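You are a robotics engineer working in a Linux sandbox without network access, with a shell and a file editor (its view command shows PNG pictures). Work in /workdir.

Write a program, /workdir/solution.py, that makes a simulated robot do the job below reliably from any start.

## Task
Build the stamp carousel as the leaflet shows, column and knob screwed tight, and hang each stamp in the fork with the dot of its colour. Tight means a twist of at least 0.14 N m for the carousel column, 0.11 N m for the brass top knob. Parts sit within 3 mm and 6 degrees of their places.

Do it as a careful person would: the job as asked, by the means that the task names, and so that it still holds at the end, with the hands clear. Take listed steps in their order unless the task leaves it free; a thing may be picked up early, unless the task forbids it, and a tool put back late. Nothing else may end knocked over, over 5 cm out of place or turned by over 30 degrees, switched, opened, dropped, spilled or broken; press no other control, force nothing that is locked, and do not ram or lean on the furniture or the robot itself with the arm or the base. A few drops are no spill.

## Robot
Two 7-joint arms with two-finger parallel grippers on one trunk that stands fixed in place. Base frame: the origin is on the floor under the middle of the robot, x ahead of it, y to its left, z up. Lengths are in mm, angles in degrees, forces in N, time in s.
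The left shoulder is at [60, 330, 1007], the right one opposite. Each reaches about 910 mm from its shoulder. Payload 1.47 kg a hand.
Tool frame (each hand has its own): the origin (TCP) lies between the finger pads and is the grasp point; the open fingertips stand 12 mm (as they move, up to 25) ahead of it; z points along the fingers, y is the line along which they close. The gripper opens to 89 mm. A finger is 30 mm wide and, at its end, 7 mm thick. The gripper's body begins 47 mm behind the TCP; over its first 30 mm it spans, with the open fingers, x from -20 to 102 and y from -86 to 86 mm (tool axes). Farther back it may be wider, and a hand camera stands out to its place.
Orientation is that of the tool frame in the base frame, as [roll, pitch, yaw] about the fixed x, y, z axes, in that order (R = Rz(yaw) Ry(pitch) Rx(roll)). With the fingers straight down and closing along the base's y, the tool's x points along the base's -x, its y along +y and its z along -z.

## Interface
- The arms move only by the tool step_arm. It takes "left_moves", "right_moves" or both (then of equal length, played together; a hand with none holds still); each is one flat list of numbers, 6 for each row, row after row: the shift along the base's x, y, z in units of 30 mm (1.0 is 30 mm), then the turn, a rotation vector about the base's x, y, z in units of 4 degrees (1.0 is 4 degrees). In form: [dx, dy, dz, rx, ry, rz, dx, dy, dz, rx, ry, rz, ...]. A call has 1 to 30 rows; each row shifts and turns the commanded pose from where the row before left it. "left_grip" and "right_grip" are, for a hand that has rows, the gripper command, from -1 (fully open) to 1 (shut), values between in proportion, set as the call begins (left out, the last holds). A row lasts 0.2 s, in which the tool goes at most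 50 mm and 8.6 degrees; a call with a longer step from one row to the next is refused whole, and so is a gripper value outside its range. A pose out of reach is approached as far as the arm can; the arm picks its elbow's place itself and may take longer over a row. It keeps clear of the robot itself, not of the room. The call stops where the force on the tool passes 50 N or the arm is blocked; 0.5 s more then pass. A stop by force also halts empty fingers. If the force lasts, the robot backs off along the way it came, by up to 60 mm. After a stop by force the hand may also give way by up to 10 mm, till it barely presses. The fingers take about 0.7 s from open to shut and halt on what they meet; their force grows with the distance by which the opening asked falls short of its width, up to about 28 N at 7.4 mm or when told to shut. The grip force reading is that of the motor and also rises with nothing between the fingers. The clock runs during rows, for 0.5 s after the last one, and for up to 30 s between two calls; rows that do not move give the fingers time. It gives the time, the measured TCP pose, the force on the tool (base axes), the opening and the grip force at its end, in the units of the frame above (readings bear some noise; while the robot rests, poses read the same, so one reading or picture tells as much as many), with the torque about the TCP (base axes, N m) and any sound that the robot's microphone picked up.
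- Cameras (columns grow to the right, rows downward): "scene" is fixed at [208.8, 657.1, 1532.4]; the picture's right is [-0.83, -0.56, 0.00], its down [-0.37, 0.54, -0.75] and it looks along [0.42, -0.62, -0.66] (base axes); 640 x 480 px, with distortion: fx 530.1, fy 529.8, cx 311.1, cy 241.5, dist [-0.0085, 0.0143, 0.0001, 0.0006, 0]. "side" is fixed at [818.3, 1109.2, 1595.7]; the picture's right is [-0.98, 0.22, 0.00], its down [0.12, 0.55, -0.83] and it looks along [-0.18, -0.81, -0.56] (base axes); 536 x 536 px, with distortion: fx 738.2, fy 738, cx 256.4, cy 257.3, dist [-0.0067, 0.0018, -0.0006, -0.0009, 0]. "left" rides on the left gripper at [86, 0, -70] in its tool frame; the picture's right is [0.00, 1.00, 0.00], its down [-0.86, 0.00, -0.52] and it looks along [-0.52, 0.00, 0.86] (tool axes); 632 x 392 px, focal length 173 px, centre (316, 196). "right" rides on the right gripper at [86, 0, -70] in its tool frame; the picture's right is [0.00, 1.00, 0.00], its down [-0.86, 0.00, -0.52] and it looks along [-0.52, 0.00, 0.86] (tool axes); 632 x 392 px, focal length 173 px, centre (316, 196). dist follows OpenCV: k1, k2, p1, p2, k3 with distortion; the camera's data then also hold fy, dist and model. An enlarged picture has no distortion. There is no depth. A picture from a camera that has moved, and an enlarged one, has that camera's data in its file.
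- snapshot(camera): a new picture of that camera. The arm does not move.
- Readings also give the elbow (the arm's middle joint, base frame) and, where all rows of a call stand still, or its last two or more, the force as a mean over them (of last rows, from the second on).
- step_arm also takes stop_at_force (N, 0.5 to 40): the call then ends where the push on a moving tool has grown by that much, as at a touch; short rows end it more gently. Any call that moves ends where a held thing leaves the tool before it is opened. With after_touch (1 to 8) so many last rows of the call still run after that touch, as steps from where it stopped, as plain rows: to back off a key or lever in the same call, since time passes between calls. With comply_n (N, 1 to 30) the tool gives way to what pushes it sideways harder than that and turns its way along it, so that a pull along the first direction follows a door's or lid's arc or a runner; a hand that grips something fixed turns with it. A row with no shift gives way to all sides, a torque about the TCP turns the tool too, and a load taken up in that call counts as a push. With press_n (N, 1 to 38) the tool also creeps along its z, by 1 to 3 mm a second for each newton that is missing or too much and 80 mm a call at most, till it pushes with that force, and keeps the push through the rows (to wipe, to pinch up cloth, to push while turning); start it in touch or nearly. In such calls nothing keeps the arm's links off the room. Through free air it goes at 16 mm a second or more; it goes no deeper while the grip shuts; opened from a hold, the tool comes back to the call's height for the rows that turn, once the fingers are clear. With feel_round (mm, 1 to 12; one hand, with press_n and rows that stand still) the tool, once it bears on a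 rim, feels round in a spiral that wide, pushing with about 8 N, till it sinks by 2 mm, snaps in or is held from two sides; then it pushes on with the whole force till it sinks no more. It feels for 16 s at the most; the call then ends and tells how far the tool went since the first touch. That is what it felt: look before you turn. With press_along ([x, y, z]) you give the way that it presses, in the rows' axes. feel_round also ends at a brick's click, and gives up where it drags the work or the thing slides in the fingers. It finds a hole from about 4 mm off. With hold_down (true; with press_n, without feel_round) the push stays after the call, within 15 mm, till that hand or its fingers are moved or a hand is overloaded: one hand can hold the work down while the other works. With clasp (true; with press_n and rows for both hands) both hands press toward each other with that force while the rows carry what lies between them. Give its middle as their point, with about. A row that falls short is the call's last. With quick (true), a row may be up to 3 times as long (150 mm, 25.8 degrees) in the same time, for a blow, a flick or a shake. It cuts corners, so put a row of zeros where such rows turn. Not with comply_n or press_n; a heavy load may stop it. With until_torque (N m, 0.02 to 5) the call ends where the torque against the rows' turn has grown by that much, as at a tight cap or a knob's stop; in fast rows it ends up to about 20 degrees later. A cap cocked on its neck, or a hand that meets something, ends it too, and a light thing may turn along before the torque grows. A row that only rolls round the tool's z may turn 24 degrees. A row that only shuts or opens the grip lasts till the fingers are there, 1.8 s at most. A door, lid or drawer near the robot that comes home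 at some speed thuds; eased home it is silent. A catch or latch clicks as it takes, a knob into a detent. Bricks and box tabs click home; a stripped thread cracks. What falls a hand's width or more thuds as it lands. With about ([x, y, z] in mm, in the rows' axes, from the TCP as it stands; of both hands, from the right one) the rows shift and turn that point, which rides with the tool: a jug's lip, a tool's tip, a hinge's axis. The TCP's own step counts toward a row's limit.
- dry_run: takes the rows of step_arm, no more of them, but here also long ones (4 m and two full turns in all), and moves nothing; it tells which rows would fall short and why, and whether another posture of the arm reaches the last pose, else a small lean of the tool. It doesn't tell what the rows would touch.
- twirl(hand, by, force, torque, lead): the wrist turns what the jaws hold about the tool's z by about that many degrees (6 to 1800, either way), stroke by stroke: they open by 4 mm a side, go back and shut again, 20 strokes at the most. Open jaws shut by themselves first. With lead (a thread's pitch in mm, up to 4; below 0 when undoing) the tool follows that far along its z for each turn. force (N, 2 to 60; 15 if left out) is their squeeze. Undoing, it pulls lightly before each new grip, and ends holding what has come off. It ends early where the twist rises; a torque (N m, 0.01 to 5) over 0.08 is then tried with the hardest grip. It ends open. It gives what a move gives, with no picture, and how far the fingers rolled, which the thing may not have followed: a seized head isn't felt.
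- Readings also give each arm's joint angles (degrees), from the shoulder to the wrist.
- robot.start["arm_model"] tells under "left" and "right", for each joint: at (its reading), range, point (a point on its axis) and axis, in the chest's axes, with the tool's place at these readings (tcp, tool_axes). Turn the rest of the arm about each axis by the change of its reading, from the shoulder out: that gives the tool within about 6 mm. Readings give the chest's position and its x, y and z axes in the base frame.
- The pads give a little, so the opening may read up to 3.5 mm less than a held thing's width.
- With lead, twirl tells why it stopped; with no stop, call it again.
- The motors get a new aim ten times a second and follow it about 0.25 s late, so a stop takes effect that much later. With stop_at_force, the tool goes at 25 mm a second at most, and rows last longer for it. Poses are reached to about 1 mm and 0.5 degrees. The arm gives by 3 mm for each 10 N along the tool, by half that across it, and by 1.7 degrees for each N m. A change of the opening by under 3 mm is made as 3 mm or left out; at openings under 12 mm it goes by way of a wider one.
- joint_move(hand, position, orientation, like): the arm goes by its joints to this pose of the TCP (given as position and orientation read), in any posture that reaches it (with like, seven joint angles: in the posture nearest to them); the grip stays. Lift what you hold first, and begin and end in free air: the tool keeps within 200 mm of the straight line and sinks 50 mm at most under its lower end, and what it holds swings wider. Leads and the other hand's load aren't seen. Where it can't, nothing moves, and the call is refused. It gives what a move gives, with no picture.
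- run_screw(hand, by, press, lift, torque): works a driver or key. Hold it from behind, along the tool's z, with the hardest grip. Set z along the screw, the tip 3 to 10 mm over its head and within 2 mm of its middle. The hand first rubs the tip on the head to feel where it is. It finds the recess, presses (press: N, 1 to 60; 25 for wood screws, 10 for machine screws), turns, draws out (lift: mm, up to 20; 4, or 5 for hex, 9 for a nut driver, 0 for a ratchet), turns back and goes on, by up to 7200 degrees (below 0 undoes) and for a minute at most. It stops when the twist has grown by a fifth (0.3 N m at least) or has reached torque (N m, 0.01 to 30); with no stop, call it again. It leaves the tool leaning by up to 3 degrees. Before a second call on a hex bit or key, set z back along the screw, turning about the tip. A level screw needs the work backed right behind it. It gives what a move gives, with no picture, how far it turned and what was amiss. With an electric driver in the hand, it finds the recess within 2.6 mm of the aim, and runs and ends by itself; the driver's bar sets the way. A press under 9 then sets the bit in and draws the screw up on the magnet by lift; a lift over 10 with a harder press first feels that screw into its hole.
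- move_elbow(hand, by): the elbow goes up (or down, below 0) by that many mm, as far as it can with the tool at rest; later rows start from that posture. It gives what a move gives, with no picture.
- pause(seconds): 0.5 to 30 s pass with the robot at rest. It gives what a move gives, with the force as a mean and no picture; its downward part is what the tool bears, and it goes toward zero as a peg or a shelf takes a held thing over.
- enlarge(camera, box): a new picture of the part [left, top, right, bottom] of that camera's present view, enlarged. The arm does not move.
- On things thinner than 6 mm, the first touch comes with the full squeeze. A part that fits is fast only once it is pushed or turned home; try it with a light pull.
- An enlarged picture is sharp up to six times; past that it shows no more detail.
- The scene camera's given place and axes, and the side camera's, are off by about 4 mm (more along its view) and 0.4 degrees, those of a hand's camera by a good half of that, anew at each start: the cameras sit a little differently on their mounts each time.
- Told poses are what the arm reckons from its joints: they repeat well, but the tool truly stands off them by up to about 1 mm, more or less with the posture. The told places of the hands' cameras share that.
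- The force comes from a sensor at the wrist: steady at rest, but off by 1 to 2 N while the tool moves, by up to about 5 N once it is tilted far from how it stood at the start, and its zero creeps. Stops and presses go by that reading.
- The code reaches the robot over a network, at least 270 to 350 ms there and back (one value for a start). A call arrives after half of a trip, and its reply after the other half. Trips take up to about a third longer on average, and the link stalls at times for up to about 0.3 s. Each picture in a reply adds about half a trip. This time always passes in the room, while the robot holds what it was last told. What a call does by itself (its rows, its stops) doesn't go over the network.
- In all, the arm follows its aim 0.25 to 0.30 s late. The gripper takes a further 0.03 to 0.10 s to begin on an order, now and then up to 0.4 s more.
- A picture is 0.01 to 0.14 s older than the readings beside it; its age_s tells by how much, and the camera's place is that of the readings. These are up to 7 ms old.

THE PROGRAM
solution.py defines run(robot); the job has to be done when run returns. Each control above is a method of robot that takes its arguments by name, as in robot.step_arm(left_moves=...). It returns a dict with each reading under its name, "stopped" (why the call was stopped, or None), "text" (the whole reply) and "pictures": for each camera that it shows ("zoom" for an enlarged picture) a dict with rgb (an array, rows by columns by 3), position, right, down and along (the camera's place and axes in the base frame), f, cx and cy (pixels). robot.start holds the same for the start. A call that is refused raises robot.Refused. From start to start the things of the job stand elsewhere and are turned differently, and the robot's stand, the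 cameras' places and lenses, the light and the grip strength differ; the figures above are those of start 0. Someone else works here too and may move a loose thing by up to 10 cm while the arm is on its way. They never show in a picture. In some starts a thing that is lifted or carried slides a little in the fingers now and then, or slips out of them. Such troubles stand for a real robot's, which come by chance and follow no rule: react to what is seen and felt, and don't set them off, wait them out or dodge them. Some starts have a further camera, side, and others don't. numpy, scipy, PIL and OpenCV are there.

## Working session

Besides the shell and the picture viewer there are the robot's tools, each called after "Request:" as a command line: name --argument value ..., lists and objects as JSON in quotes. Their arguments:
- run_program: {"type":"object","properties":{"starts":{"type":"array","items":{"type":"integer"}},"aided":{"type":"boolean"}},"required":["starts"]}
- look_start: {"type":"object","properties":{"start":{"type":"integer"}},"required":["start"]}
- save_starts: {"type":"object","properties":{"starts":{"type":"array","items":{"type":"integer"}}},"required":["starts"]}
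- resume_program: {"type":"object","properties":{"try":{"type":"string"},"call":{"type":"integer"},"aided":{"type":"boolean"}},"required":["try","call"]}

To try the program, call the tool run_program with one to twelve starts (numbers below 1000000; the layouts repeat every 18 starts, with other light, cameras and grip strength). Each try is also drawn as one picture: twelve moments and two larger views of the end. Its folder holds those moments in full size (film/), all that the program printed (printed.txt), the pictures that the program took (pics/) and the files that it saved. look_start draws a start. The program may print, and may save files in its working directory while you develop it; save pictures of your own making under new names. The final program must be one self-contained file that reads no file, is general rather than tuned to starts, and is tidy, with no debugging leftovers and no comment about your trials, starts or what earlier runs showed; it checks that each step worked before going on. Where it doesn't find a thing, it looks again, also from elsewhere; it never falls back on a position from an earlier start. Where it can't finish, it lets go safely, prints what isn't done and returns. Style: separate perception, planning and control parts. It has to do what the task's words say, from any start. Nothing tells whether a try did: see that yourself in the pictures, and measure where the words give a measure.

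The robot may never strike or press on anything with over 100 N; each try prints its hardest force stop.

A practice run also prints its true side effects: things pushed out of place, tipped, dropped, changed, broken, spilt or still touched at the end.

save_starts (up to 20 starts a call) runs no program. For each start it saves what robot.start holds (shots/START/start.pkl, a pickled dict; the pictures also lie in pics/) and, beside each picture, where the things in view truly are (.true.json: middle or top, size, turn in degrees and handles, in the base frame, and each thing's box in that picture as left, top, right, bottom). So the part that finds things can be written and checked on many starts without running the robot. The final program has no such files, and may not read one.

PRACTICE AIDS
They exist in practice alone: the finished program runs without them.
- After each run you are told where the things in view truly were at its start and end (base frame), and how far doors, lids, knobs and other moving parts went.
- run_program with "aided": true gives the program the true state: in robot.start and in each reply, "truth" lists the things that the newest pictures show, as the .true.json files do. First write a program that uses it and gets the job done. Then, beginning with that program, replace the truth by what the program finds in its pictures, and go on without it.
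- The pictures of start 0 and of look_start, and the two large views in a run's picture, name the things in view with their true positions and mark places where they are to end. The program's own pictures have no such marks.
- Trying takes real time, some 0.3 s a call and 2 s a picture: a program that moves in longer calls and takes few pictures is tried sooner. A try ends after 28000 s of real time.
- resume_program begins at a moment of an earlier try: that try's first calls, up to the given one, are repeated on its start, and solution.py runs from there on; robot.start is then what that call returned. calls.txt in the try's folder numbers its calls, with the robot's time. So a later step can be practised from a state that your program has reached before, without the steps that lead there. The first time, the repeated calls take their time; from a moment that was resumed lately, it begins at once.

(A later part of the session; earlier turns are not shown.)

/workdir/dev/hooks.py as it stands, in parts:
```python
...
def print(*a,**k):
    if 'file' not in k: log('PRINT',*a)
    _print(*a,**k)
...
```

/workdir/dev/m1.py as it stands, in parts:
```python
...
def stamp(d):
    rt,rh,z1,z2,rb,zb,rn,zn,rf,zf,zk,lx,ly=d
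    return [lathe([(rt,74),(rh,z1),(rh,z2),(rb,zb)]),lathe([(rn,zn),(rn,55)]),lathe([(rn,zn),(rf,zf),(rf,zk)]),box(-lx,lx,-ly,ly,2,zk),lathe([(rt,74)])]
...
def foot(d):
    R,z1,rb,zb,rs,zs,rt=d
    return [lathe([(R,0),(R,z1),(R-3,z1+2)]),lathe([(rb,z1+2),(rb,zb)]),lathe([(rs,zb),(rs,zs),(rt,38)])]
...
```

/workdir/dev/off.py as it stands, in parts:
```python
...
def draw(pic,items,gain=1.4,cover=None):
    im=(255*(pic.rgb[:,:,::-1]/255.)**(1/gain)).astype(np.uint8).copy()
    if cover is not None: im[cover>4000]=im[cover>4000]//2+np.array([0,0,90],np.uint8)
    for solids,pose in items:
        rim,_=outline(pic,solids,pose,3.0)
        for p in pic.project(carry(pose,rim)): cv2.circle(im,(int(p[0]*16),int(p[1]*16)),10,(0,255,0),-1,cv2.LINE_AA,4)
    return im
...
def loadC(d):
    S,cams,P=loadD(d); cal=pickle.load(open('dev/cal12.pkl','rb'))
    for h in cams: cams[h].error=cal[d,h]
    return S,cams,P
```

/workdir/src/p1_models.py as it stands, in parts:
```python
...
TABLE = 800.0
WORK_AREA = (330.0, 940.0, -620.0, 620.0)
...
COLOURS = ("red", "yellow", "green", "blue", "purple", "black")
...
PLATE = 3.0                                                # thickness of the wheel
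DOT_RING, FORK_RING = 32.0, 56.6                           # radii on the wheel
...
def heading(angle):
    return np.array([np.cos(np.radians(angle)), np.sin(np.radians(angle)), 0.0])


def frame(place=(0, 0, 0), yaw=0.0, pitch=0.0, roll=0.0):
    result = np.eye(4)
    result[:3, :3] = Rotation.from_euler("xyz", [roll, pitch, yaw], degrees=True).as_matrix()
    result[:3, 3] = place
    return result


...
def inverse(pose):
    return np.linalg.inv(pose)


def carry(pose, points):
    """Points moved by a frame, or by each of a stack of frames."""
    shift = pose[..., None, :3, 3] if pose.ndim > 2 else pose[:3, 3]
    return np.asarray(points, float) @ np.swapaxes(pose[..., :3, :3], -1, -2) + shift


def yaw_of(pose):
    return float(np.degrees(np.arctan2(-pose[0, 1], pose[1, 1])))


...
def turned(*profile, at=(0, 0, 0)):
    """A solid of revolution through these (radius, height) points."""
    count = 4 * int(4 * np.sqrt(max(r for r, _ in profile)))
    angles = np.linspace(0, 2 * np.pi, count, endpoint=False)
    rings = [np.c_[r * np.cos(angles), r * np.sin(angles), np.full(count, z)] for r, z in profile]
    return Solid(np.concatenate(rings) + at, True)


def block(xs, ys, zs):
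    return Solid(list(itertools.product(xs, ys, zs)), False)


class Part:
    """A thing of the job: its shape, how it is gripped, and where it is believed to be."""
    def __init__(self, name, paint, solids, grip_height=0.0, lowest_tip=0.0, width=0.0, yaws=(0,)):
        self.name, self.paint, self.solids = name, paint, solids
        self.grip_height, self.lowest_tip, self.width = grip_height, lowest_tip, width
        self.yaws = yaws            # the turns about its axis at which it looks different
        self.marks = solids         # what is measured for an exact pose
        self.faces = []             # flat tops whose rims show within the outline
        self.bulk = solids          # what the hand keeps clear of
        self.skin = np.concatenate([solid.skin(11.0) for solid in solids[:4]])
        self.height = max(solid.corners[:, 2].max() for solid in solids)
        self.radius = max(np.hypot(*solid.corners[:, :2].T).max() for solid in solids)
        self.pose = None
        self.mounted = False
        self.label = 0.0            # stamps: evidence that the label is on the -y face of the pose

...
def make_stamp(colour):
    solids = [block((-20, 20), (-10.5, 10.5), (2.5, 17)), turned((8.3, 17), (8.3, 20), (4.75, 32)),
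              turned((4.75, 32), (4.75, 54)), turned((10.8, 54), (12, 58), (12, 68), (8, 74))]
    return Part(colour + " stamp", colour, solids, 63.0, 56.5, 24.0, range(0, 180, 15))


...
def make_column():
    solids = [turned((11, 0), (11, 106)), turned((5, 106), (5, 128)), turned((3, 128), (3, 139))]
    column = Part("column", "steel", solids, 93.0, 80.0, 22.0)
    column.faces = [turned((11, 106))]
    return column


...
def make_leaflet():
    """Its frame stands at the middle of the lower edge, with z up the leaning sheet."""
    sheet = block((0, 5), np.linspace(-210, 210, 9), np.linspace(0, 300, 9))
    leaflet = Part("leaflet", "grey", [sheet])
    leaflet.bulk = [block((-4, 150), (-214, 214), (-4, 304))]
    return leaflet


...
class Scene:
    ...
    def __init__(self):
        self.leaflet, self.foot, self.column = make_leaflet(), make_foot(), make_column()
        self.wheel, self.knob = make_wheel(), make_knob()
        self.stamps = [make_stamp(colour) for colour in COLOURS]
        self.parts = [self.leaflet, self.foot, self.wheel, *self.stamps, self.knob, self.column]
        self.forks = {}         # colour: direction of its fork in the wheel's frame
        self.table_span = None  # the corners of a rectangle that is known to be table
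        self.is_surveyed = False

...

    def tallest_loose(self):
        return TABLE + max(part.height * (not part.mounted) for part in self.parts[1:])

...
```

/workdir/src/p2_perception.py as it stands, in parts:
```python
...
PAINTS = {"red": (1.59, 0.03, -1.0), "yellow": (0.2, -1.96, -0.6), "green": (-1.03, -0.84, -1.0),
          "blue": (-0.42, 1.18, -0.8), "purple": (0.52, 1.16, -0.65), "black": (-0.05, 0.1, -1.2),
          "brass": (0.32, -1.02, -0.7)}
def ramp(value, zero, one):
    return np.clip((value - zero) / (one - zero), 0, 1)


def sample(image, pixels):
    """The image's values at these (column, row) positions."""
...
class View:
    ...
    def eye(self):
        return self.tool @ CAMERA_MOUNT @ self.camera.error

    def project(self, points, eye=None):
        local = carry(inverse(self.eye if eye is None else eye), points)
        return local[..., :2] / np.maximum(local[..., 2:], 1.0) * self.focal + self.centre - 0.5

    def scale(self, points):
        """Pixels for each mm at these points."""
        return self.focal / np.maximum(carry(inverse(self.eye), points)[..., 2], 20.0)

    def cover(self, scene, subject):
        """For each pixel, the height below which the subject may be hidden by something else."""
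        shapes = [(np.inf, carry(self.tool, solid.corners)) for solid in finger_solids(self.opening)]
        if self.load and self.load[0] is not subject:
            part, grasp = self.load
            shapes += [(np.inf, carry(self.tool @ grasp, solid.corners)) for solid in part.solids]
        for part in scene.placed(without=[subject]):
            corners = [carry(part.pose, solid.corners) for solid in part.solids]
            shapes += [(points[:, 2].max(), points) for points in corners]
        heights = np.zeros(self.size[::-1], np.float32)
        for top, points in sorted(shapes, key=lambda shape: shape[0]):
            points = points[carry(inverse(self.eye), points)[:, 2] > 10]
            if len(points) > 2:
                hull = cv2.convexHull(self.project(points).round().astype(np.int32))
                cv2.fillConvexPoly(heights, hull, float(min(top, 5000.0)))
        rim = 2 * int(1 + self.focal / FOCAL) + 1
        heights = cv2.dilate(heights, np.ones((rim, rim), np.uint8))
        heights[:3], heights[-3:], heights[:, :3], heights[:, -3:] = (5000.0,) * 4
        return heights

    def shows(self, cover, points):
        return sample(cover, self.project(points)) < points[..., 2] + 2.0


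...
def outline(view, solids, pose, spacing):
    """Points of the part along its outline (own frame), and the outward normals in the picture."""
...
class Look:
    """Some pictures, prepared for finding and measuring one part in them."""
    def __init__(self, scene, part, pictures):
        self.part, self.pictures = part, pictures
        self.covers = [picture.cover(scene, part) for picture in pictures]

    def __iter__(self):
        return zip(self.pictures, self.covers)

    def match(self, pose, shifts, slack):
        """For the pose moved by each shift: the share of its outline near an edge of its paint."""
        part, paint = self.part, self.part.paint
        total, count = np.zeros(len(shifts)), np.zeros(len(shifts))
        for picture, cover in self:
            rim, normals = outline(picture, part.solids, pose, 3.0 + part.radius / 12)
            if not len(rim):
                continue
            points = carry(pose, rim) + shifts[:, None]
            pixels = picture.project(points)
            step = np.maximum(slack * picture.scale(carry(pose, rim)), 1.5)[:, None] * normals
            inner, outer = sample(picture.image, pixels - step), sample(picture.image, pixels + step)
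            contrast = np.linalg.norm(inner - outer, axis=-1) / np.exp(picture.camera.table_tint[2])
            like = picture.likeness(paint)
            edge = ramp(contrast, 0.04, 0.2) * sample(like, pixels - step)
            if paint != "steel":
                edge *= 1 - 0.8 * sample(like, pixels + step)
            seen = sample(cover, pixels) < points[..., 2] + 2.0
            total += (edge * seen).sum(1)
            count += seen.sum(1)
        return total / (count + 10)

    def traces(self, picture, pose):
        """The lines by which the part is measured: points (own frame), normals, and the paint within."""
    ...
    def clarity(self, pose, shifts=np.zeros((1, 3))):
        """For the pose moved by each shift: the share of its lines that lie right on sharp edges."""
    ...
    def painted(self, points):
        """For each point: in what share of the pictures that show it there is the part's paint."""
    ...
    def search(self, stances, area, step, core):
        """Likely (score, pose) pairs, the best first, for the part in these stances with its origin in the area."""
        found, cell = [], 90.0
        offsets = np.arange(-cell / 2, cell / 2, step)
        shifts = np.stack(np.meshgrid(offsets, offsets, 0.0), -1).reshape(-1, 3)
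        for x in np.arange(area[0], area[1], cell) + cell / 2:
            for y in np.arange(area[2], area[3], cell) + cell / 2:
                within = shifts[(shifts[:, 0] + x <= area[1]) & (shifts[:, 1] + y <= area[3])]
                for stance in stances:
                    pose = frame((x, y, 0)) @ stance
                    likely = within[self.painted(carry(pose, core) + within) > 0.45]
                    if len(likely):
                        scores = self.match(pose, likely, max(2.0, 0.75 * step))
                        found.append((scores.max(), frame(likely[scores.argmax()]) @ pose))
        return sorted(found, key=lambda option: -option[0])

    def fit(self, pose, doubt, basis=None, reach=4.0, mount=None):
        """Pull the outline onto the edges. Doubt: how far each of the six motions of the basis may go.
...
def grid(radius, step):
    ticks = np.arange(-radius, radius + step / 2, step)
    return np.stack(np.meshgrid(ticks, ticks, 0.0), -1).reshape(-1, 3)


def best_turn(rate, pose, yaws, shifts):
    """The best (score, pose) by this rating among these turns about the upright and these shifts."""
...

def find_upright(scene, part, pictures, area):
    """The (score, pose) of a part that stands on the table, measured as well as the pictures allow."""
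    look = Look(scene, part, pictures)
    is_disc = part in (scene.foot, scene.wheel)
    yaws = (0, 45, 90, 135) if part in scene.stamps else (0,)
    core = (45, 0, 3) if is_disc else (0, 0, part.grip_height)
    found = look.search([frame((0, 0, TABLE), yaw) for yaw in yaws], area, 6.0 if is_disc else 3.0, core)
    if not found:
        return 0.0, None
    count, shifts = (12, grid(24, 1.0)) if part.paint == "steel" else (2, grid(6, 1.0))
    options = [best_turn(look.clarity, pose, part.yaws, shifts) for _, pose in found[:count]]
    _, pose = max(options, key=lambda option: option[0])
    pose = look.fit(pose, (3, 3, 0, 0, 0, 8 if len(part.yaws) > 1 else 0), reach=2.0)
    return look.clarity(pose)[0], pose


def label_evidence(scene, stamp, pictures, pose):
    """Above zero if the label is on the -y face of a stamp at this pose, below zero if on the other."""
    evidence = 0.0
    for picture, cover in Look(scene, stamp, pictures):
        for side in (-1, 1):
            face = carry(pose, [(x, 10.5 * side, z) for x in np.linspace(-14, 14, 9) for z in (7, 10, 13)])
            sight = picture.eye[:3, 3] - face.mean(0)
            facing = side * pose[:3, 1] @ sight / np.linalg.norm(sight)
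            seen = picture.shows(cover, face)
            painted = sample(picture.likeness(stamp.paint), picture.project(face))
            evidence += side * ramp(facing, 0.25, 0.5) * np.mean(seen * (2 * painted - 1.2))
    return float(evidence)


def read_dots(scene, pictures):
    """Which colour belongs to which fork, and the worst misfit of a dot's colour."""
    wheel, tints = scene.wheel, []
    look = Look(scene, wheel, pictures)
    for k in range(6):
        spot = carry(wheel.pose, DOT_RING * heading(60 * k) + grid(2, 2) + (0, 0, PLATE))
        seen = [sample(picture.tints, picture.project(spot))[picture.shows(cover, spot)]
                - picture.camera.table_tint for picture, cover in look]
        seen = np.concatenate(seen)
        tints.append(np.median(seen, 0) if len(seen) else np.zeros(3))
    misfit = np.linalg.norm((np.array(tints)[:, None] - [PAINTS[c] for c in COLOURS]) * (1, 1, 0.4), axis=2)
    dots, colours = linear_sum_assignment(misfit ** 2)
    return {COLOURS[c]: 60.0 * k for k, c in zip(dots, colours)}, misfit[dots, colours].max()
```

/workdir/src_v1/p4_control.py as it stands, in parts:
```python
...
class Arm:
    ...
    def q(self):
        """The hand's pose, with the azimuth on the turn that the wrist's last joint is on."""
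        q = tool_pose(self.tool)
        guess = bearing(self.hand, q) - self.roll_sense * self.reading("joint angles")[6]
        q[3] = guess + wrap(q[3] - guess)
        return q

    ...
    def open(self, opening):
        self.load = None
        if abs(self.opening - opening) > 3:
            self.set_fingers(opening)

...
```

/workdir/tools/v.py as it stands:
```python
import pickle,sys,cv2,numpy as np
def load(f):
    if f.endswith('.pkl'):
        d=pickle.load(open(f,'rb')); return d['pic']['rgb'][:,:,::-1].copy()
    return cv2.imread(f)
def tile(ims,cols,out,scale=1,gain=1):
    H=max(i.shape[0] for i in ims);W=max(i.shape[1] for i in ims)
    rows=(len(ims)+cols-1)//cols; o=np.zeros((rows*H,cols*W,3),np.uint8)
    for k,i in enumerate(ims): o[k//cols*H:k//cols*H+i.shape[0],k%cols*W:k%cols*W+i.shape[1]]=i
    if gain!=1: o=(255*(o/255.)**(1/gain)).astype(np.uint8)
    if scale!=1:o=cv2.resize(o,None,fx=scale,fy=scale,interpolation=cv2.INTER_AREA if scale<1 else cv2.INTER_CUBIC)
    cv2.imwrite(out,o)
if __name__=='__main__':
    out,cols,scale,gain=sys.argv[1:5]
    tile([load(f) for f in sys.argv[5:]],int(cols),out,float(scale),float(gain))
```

```bash
cd /workdir && cat > dev/t10.py <<'E'
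exec(open('dev/off.py').read())
ims=[]
for d in sorted(glob.glob('runs/012_*')):
    S,cams,P=loadC(d); sv=[p for p in P if p.tag=='survey']; C=S.column
    t=C.pose; C.pose=None; s,q=find_upright(S,C,sv,WORK_AREA); C.pose=t
    look=Look(S,C,sv)
    e=np.linalg.norm(q[:3,3]-C.place)
    print(d,C.place,'s %.2f e %.1f'%(s,e),'true match %.2f clar %.2f'%(look.match(t,grid(2,1),2.25).max(),look.clarity(t,grid(2,1)).max()),'painted',look.painted(carry(t,[(0,0,93)])),flush=True)
    if e>5:
        for p in sv:
            c=p.project(carry(t,(0,0,70)))
            if 0<c[0]<p.size[0] and 0<c[1]<p.size[1]:
                im=draw(p,[(C.solids,q)]); x,y=int(np.clip(c[0]-80,0,p.size[0]-160)),int(np.clip(c[1]-80,0,p.size[1]-160)); ims.append(cv2.resize(im[y:y+160,x:x+160],None,fx=2,fy=2))
cv2.imwrite('view/a.png',np.concatenate(ims[:6],1))
E
python3 dev/t10.py
```

```text
runs/012_start36 [729. 321. 800.] s 0.80 e 1.4 true match 0.89 clar 0.80 painted [1.]
runs/012_start37 [700. 287. 800.] s 0.84 e 1.0 true match 0.91 clar 0.83 painted [1.]
runs/012_start38 [765.  55. 800.] s 0.68 e 0.3 true match 0.71 clar 0.68 painted [1.]
runs/012_start39 [675. 300. 800.] s 0.80 e 1.5 true match 0.92 clar 0.81 painted [1.]
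runs/012_start40 [729. 373. 800.] s 0.88 e 0.7 true match 0.94 clar 0.88 painted [1.]
runs/012_start41 [683. 173. 800.] s 0.72 e 1.4 true match 0.77 clar 0.72 painted [1.]
runs/012_start43 [639. 351. 800.] s 0.78 e 1.6 true match 0.86 clar 0.78 painted [1.]
runs/012_start44 [693. 168. 800.] s 0.37 e 850.4 true match 0.70 clar 0.61 painted [0.]
runs/012_start46 [683. 208. 800.] s 0.74 e 1.0 true match 0.80 clar 0.74 painted [1.]
runs/012_start47 [805. 199. 800.] s 0.47 e 155.9 true match 0.66 clar 0.57 painted [1.]
runs/012_start50 [736. 179. 800.] s 0.60 e 1.6 true match 0.67 clar 0.61 painted [1.]
runs/012_start53 [742. 352. 800.] s 0.85 e 1.7 true match 0.93 clar 0.85 painted [1.]
```

```bash
cd /workdir && python3 - <<'E'
import re
p='src/p1_models.py'; s=open(p).read()
s=s.replace("""        self.bulk = solids          # what the hand keeps clear of
""","""        self.bulk = solids          # what the hand keeps clear of
        self.slices = solids        # what hides other things
        self.least_clarity = 0.5    # at which it counts as seen
""")
s=s.replace("""    return Part(colour + " stamp", colour, solids, 63.0, 56.5, 24.0, range(0, 180, 15))
""","""    stamp = Part(colour + " stamp", colour, solids, 63.0, 56.5, 24.0, range(0, 180, 15))
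    stamp.least_clarity = 0.4
    return stamp
""")
s=s.replace("""    column.faces = [turned((11, 106))]
""","""    column.faces, column.least_clarity = [turned((11, 106))], 0.55
""")
s=s.replace("""    leaflet.bulk = [block((-4, 150), (-214, 214), (-4, 304))]
""","""    leaflet.bulk = [block((-4, 150), (-214, 214), (-4, 304))]
    leaflet.slices = [block((0, 5), np.linspace(-210, 210, 9), (z, z + 15)) for z in range(0, 300, 15)]
""")
s=s.replace("""        self.forks = {}         # colour: direction of its fork in the wheel's frame
""","""        self.forks = {}         # colour: direction of its fork in the wheel's frame
        self.dot_misfits = np.zeros((6, len(COLOURS)))      # of each dot with each colour, summed
""")
open(p,'w').write(s)
p='src/p2_perception.py'; s=open(p).read()
s=s.replace("""            corners = [carry(part.pose, solid.corners) for solid in part.solids]
            shapes +=""","""            corners = [carry(part.pose, solid.corners) for solid in part.slices]
            shapes +=""")
i=s.index("def read_dots")
s=s[:i]+'''def read_dots(scene, pictures, pose):
    """The wheel's pose, turned by sixths so that its dots agree with those seen before; notes their colours."""
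    misfits, paints = np.zeros((6, len(COLOURS))), np.array([PAINTS[colour] for colour in COLOURS])
    for picture, cover in Look(scene, scene.wheel, pictures):
        for k in range(6):
            spot = carry(pose, DOT_RING * heading(60 * k) + grid(2, 2) + (0, 0, PLATE))
            if picture.shows(cover, spot).all():
                tint = np.median(sample(picture.tints, picture.project(spot)), 0) - picture.camera.table_tint
                misfit = np.linalg.norm((tint - paints) * (1, 1, 0.4), axis=1)
                misfits[k] += np.minimum(misfit, 1.5) * min(picture.scale(spot[0]), 2.0)
    sums = [scene.dot_misfits + np.roll(misfits, -k, 0) for k in range(6)]
    sixths = int(np.argmin([total[linear_sum_assignment(total)].sum() + 0.01 * k for k, total in enumerate(sums)]))
    scene.dot_misfits = sums[sixths]
    scene.forks = {COLOURS[colour]: 60.0 * k for k, colour in zip(*linear_sum_assignment(sums[sixths]))}
    return pose @ frame(yaw=60 * sixths)
'''
s=s.replace('''def find_upright(''','''def find_foot_roughly(scene, pictures):
    """The foot's pose in pictures of cameras that are not calibrated yet."""
    found = Look(scene, scene.foot, pictures).search([frame((0, 0, TABLE))], WORK_AREA, 6.0, (45, 0, 3))
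    return found[0][1] if found and found[0][0] > 0.3 else None


def calibrate_camera(scene, pictures):
    """Fit the camera's error and the foot's place to views of the foot. Returns whether they all agree."""
    look, pose = Look(scene, scene.foot, pictures), scene.foot.pose
    for reach in (10.0, 2.0):
        pose = look.fit(pose, (8, 8, 0, 0, 0, 0), reach=reach, mount=(3, 3, 4, 0.3, 0.3, 0.3))
    alone = [Look(scene, scene.foot, [picture]).fit(pose, (3, 3, 0, 0, 0, 0), reach=2.0) for picture in pictures]
    if max(np.linalg.norm(each[:3, 3] - pose[:3, 3]) for each in alone) > 1.3 or look.clarity(pose)[0] < 0.5:
        pictures[0].camera.error = np.eye(4)
        return False
    scene.foot.pose = pose
    return True


def find_upright(''')
s=s.replace('''def label_evidence(''','''def find_near(scene, part, pictures, pose, radius, yaws=(0,)):
    """The (score, pose) of a part that may have shifted or turned a little on its level."""
    look = Look(scene, part, pictures)
    _, pose = best_turn(look.clarity, pose, yaws, grid(radius, 1.0))
    pose = look.fit(pose, (3, 3, 0, 0, 0, 3 if len(yaws) > 1 else 0), reach=2.0)
    return look.clarity(pose)[0], pose


def find_in_fingers(scene, picture):
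    """The (score, grasp) of the held part, which may have slid, swung or spun since it was last seen."""
    part, grasp = picture.load
    look = Look(scene, part, [picture])
    pivot = picture.tool @ frame(carry(grasp, (0, 0, part.grip_height)))
    slides = np.stack(np.meshgrid(np.arange(-8, 9), 0, np.arange(-6, 15)), -1).reshape(-1, 3)
    shifts = slides @ pivot[:3, :3].T
    pose, spins = picture.tool @ grasp, range(-15, 16, 3) if len(part.yaws) > 1 else (0,)
    _, pose = best_turn(look.clarity, pose, spins, np.zeros((1, 3)))
    options = []
    for swing in np.arange(-16, 16.1, 2):
        swung = pivot @ frame(pitch=swing) @ inverse(pivot) @ pose
        change = np.linalg.norm(slides * (1.5, 0, 1), axis=1) + abs(swing)
        scores = look.clarity(swung, shifts) - 0.06 * ramp(change, 0, 3) - 0.003 * change
        options.append((scores.max(), frame(shifts[scores.argmax()]) @ swung))
    pose = max(options, key=lambda option: option[0])[1]
    pose = look.fit(pose, (0.7, 0.3, 0.7, 0.3, 1.0, 3.0 * (len(spins) > 1)), pivot, reach=2.0)
    return look.clarity(pose)[0], inverse(picture.tool) @ pose


def label_evidence(''')
open(p,'w').write(s)
E
python3 dev/t10.py
```

```text
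runs/012_start36 [729. 321. 800.] s 0.80 e 1.4 true match 0.89 clar 0.80 painted [1.]
runs/012_start37 [700. 287. 800.] s 0.84 e 1.0 true match 0.91 clar 0.83 painted [1.]
runs/012_start38 [765.  55. 800.] s 0.68 e 0.3 true match 0.71 clar 0.68 painted [1.]
runs/012_start39 [675. 300. 800.] s 0.80 e 1.5 true match 0.92 clar 0.81 painted [1.]
runs/012_start40 [729. 373. 800.] s 0.88 e 0.7 true match 0.94 clar 0.88 painted [1.]
runs/012_start41 [683. 173. 800.] s 0.66 e 1.2 true match 0.79 clar 0.67 painted [1.]
runs/012_start43 [639. 351. 800.] s 0.74 e 1.1 true match 0.87 clar 0.74 painted [1.]
runs/012_start44 [693. 168. 800.] s 0.59 e 1.3 true match 0.76 clar 0.59 painted [1.]
runs/012_start46 [683. 208. 800.] s 0.74 e 1.0 true match 0.82 clar 0.74 painted [1.]
runs/012_start47 [805. 199. 800.] s 0.46 e 152.0 true match 0.66 clar 0.57 painted [1.]
runs/012_start50 [736. 179. 800.] s 0.66 e 488.0 true match 0.67 clar 0.61 painted [1.]
runs/012_start53 [742. 352. 800.] s 0.85 e 1.7 true match 0.93 clar 0.85 painted [1.]
```

```bash
cd /workdir && cat > dev/t10.py <<'E'
exec(open('dev/off.py').read())
ims=[]
for d in sorted(glob.glob('runs/012_*')):
    if d[-2:] not in sys.argv[1:]: continue
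    S,cams,P=loadC(d); sv=[p for p in P if p.tag=='survey']; C=S.column
    t=C.pose; C.pose=None; s,q=find_upright(S,C,sv,WORK_AREA); 
    look=Look(S,C,sv); f=look.search([frame((0,0,TABLE))],WORK_AREA,3.0,(0,0,93)); print([(round(a,2),*b[:2,3].round()) for a,b in f[:20]])
    C.pose=t
    print(d,C.place,q[:3,3],'s %.2f'%s,flush=True)
    for P_ in (q,t):
        row=[]
        for p in sv:
            c=p.project(carry(P_,(0,0,70)))
            im=draw(p,[(C.solids,P_)] if P_ is q else []); x,y=int(np.clip(c[0]-70,0,p.size[0]-140)),int(np.clip(c[1]-70,0,p.size[1]-140)); row.append(cv2.resize(im[y:y+140,x:x+140],None,fx=2,fy=2))
        ims.append(np.concatenate(row,1))
cv2.imwrite('view/a.png',np.concatenate(ims,0))
E
python3 dev/t10.py 47 50
```

```text
[(np.float64(0.64), np.float64(804.0), np.float64(199.0)), (np.float64(0.62), np.float64(711.0), np.float64(4.0)), (np.float64(0.61), np.float64(708.0), np.float64(10.0)), (np.float64(0.58), np.float64(753.0), np.float64(-290.0)), (np.float64(0.55), np.float64(729.0), np.float64(-125.0)), (np.float64(0.53), np.float64(753.0), np.float64(-251.0)), (np.float64(0.47), np.float64(687.0), np.float64(-41.0)), (np.float64(0.46), np.float64(786.0), np.float64(49.0)), (np.float64(0.44), np.float64(684.0), np.float64(-272.0)), (np.float64(0.42), np.float64(681.0), np.float64(-140.0)), (np.float64(0.41), np.float64(537.0), np.float64(160.0)), (np.float64(0.41), np.float64(669.0), np.float64(-254.0)), (np.float64(0.4), np.float64(414.0), np.float64(190.0)), (np.float64(0.4), np.float64(417.0), np.float64(283.0)), (np.float64(0.39), np.float64(696.0), np.float64(-365.0)), (np.float64(0.39), np.float64(633.0), np.float64(-380.0)), (np.float64(0.39), np.float64(504.0), np.float64(-107.0)), (np.float64(0.39), np.float64(414.0), np.float64(418.0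)), (np.float64(0.39), np.float64(687.0), np.float64(22.0)), (np.float64(0.38), np.float64(414.0), np.float64(187.0))]
runs/012_start47 [805. 199. 800.] [787.78  47.95 800.  ] s 0.46
[(np.float64(0.66), np.float64(735.0), np.float64(178.0)), (np.float64(0.63), np.float64(822.0), np.float64(-197.0)), (np.float64(0.59), np.float64(753.0), np.float64(58.0)), (np.float64(0.56), np.float64(819.0), np.float64(-155.0)), (np.float64(0.56), np.float64(831.0), np.float64(-287.0)), (np.float64(0.54), np.float64(465.0), np.float64(-86.0)), (np.float64(0.54), np.float64(789.0), np.float64(100.0)), (np.float64(0.52), np.float64(465.0), np.float64(328.0)), (np.float64(0.52), np.float64(465.0), np.float64(-80.0)), (np.float64(0.51), np.float64(789.0), np.float64(-53.0)), (np.float64(0.49), np.float64(795.0), np.float64(94.0)), (np.float64(0.49), np.float64(759.0), np.float64(7.0)), (np.float64(0.48), np.float64(462.0), np.float64(370.0)), (np.float64(0.48), np.float64(750.0), np.float64(-203.0)), (np.float64(0.47), np.float64(465.0), np.float64(271.0)), (np.float64(0.47), np.float64(486.0), np.float64(-173.0)), (np.float64(0.46), np.float64(465.0), np.float64(133.0)), (np.float64(0.46), np.float64(777.0), np.float64(-92.0)), (np.float64(0.44), np.float64(777.0), np.float64(-266.0)), (np.float64(0.43), np.float64(597.0), np.float64(-173.0))]
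runs/012_start50 [736. 179. 800.] [ 850.66 -295.36  800.  ] s 0.66
```

View /workdir/view/a.png

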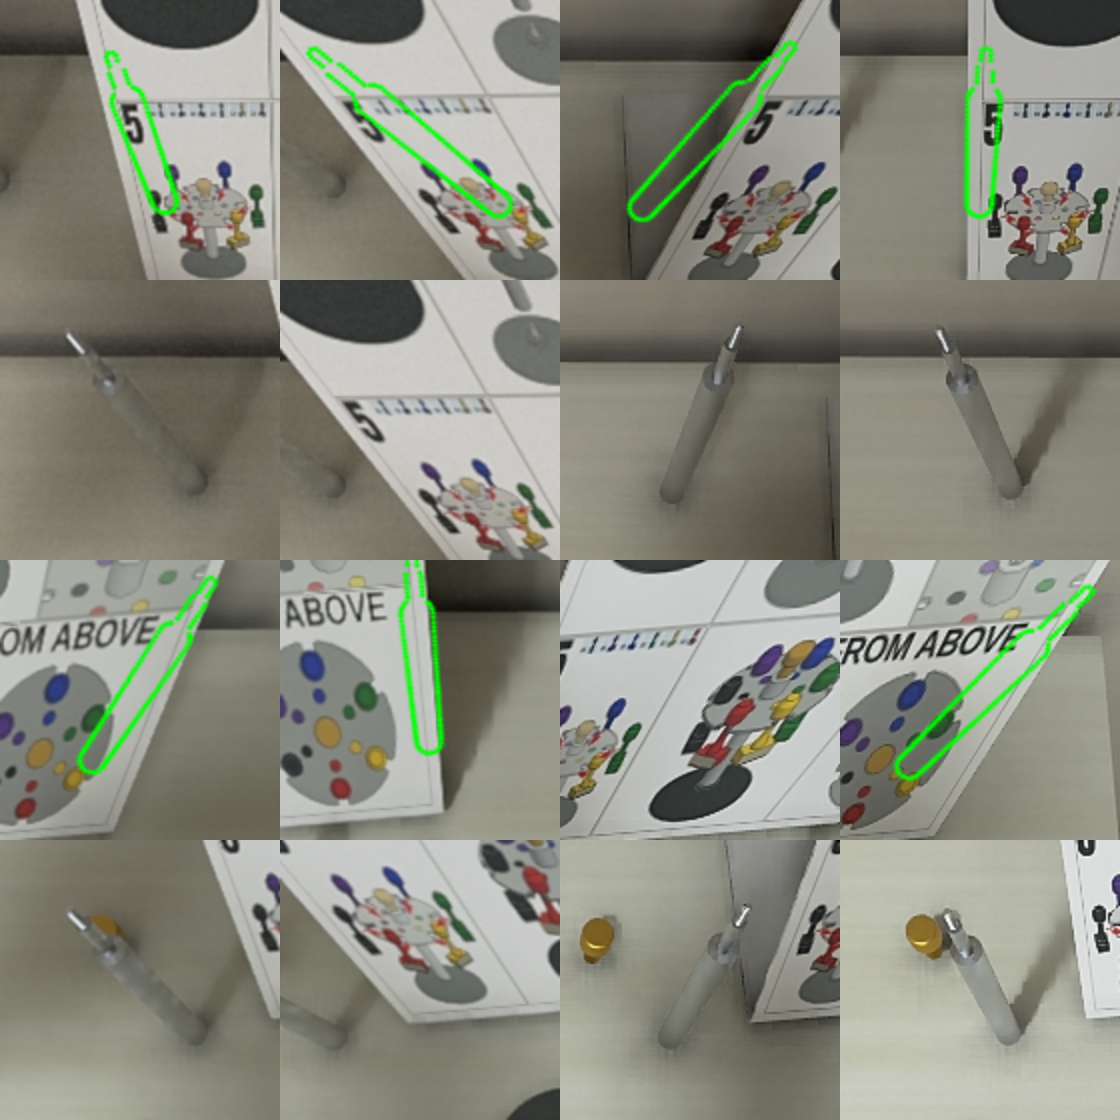

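```bash
cd /workdir && python3 - <<'E'
p='src/p2_perception.py'; s=open(p).read()
s=s.replace('''        self.part, self.pictures = part, pictures
        self.covers = [picture.cover(scene, part) for picture in pictures]

    def __iter__(self):
        return zip(self.pictures, self.covers)
''','''        self.scene, self.part, self.pictures = scene, part, pictures
        self.covers = [picture.cover(scene, part) for picture in pictures]

    def __iter__(self):
        return zip(self.pictures, self.covers)

    def share(self, total, seen, traced):
        """The mean merit of the points seen, less where only a sliver of those traced is in sight."""
        return total / (np.maximum(seen, traced / max(len(self.pictures), 2)) + 10)
''')
s=s.replace('''        total, count = np.zeros(len(shifts)), np.zeros(len(shifts))
        for picture, cover in self:
            rim, normals = outline(picture, part.solids, pose, 3.0 + part.radius / 12)
''','''        total, count, traced = np.zeros(len(shifts)), np.zeros(len(shifts)), 0
        for picture, cover in self:
            rim, normals = outline(picture, part.solids, pose, 3.0 + part.radius / 12)
''')
s=s.replace('''            total += (edge * seen).sum(1)
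            count += seen.sum(1)
        return total / (count + 10)

    def traces''','''            total, count, traced = total + (edge * seen).sum(1), count + seen.sum(1), traced + len(rim)
        return self.share(total, count, traced)

    def traces''')
s=s.replace('''        total, count = np.zeros(len(shifts)), np.zeros(len(shifts))
        for picture, cover in self:
            blur =''','''        total, count, traced = np.zeros(len(shifts)), np.zeros(len(shifts)), 0
        for picture, cover in self:
            blur =''')
s=s.replace('''                    total += (edge * seen).sum(1)
                    count += seen.sum(1)
        return total / (count + 10)
''','''                    total, count, traced = total + (edge * seen).sum(1), count + seen.sum(1), traced + len(rim)
        return self.share(total, count, traced)
''')
s=s.replace('''                for stance in stances:
                    pose = frame((x, y, 0)) @ stance
                    likely''','''                within = within[self.scene.is_open(within + (x, y, TABLE))]
                for stance in stances:
                    pose = frame((x, y, 0)) @ stance
                    likely''')
open(p,'w').write(s)
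p='src/p1_models.py'; s=open(p).read()
s=s.replace('''    def tallest_loose(self):''','''    def is_open(self, spots):
        """For each spot on the table: whether it is not under or behind the leaflet."""
        if self.leaflet.pose is None:
            return np.ones(len(spots), bool)
        local = carry(inverse(frame(self.leaflet.place, yaw_of(self.leaflet.pose))), spots)
        return (local[:, 0] < 0) | (np.abs(local[:, 1]) > 210)

    def tallest_loose(self):''')
open(p,'w').write(s)
E
python3 dev/t9.py 2>&1 | cut -c1-170
```

```text
hover column       34 err [0.66 1.57 1.64] score min [0.68 0.69 0.72] false max [0.53 0.54] bias x 0.35 yaw [0. 0.]
hover knob         20 err [0.79 1.22 1.52] score min [0.64 0.66 0.69] false max [0.39 0.4 ] bias x 0.28 yaw [0. 0.]
hover yellow stamp 21 err [1.16 2.04 3.  ] score min [0.46 0.47 0.48] false max [0.45 0.45] bias x 0.53 yaw [2.6  2.73]
hover black stamp  21 err [0.9  1.63 2.22] score min [0.58 0.59 0.65] false max [0.43 0.43] bias x 0.30 yaw [3.84 5.91]
sv foot            12 err [0.9  1.15 1.64] score min [0.92 0.94 0.95] false max [0. 0.] bias x 0.00 yaw [0. 0.]
sv wheel           12 err [0.78 1.35 1.84] score min [0.81 0.82 0.83] false max [0. 0.] bias x 0.00 yaw [1.21 2.12]
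sv red stamp       12 err [1.01 2.74 2.95] score min [0.67 0.76 0.76] false max [0. 0.] bias x 0.00 yaw [3.55 4.81]
sv yellow stamp    12 err [1.4  1.63 1.91] score min [0.62 0.69 0.73] false max [0. 0.] bias x 0.00 yaw [5.7  5.75]
sv green stamp     12 err [1.29 1.63 2.25] score min [0.69 0.73 0.79] false max [0. 0.] bias x 0.00 yaw [2.43 3.89]
sv blue stamp      12 err [1.49 1.99 2.35] score min [0.68 0.81 0.84] false max [0. 0.] bias x 0.00 yaw [1.72 3.33]
sv purple stamp    12 err [1.18 1.49 3.26] score min [0.68 0.73 0.73] false max [0. 0.] bias x 0.00 yaw [3.76 4.03]
sv black stamp     12 err [1.38 2.02 3.52] score min [0.63 0.68 0.7 ] false max [0. 0.] bias x 0.00 yaw [2.67 5.29]
sv knob            12 err [1.08 1.46 1.52] score min [0.8  0.83 0.84] false max [0. 0.] bias x 0.00 yaw [0. 0.]
sv column          12 err [1.27 1.64 1.72] score min [0.57 0.59 0.6 ] false max [0. 0.] bias x 0.00 yaw [0. 0.]
133.3498890399933
```

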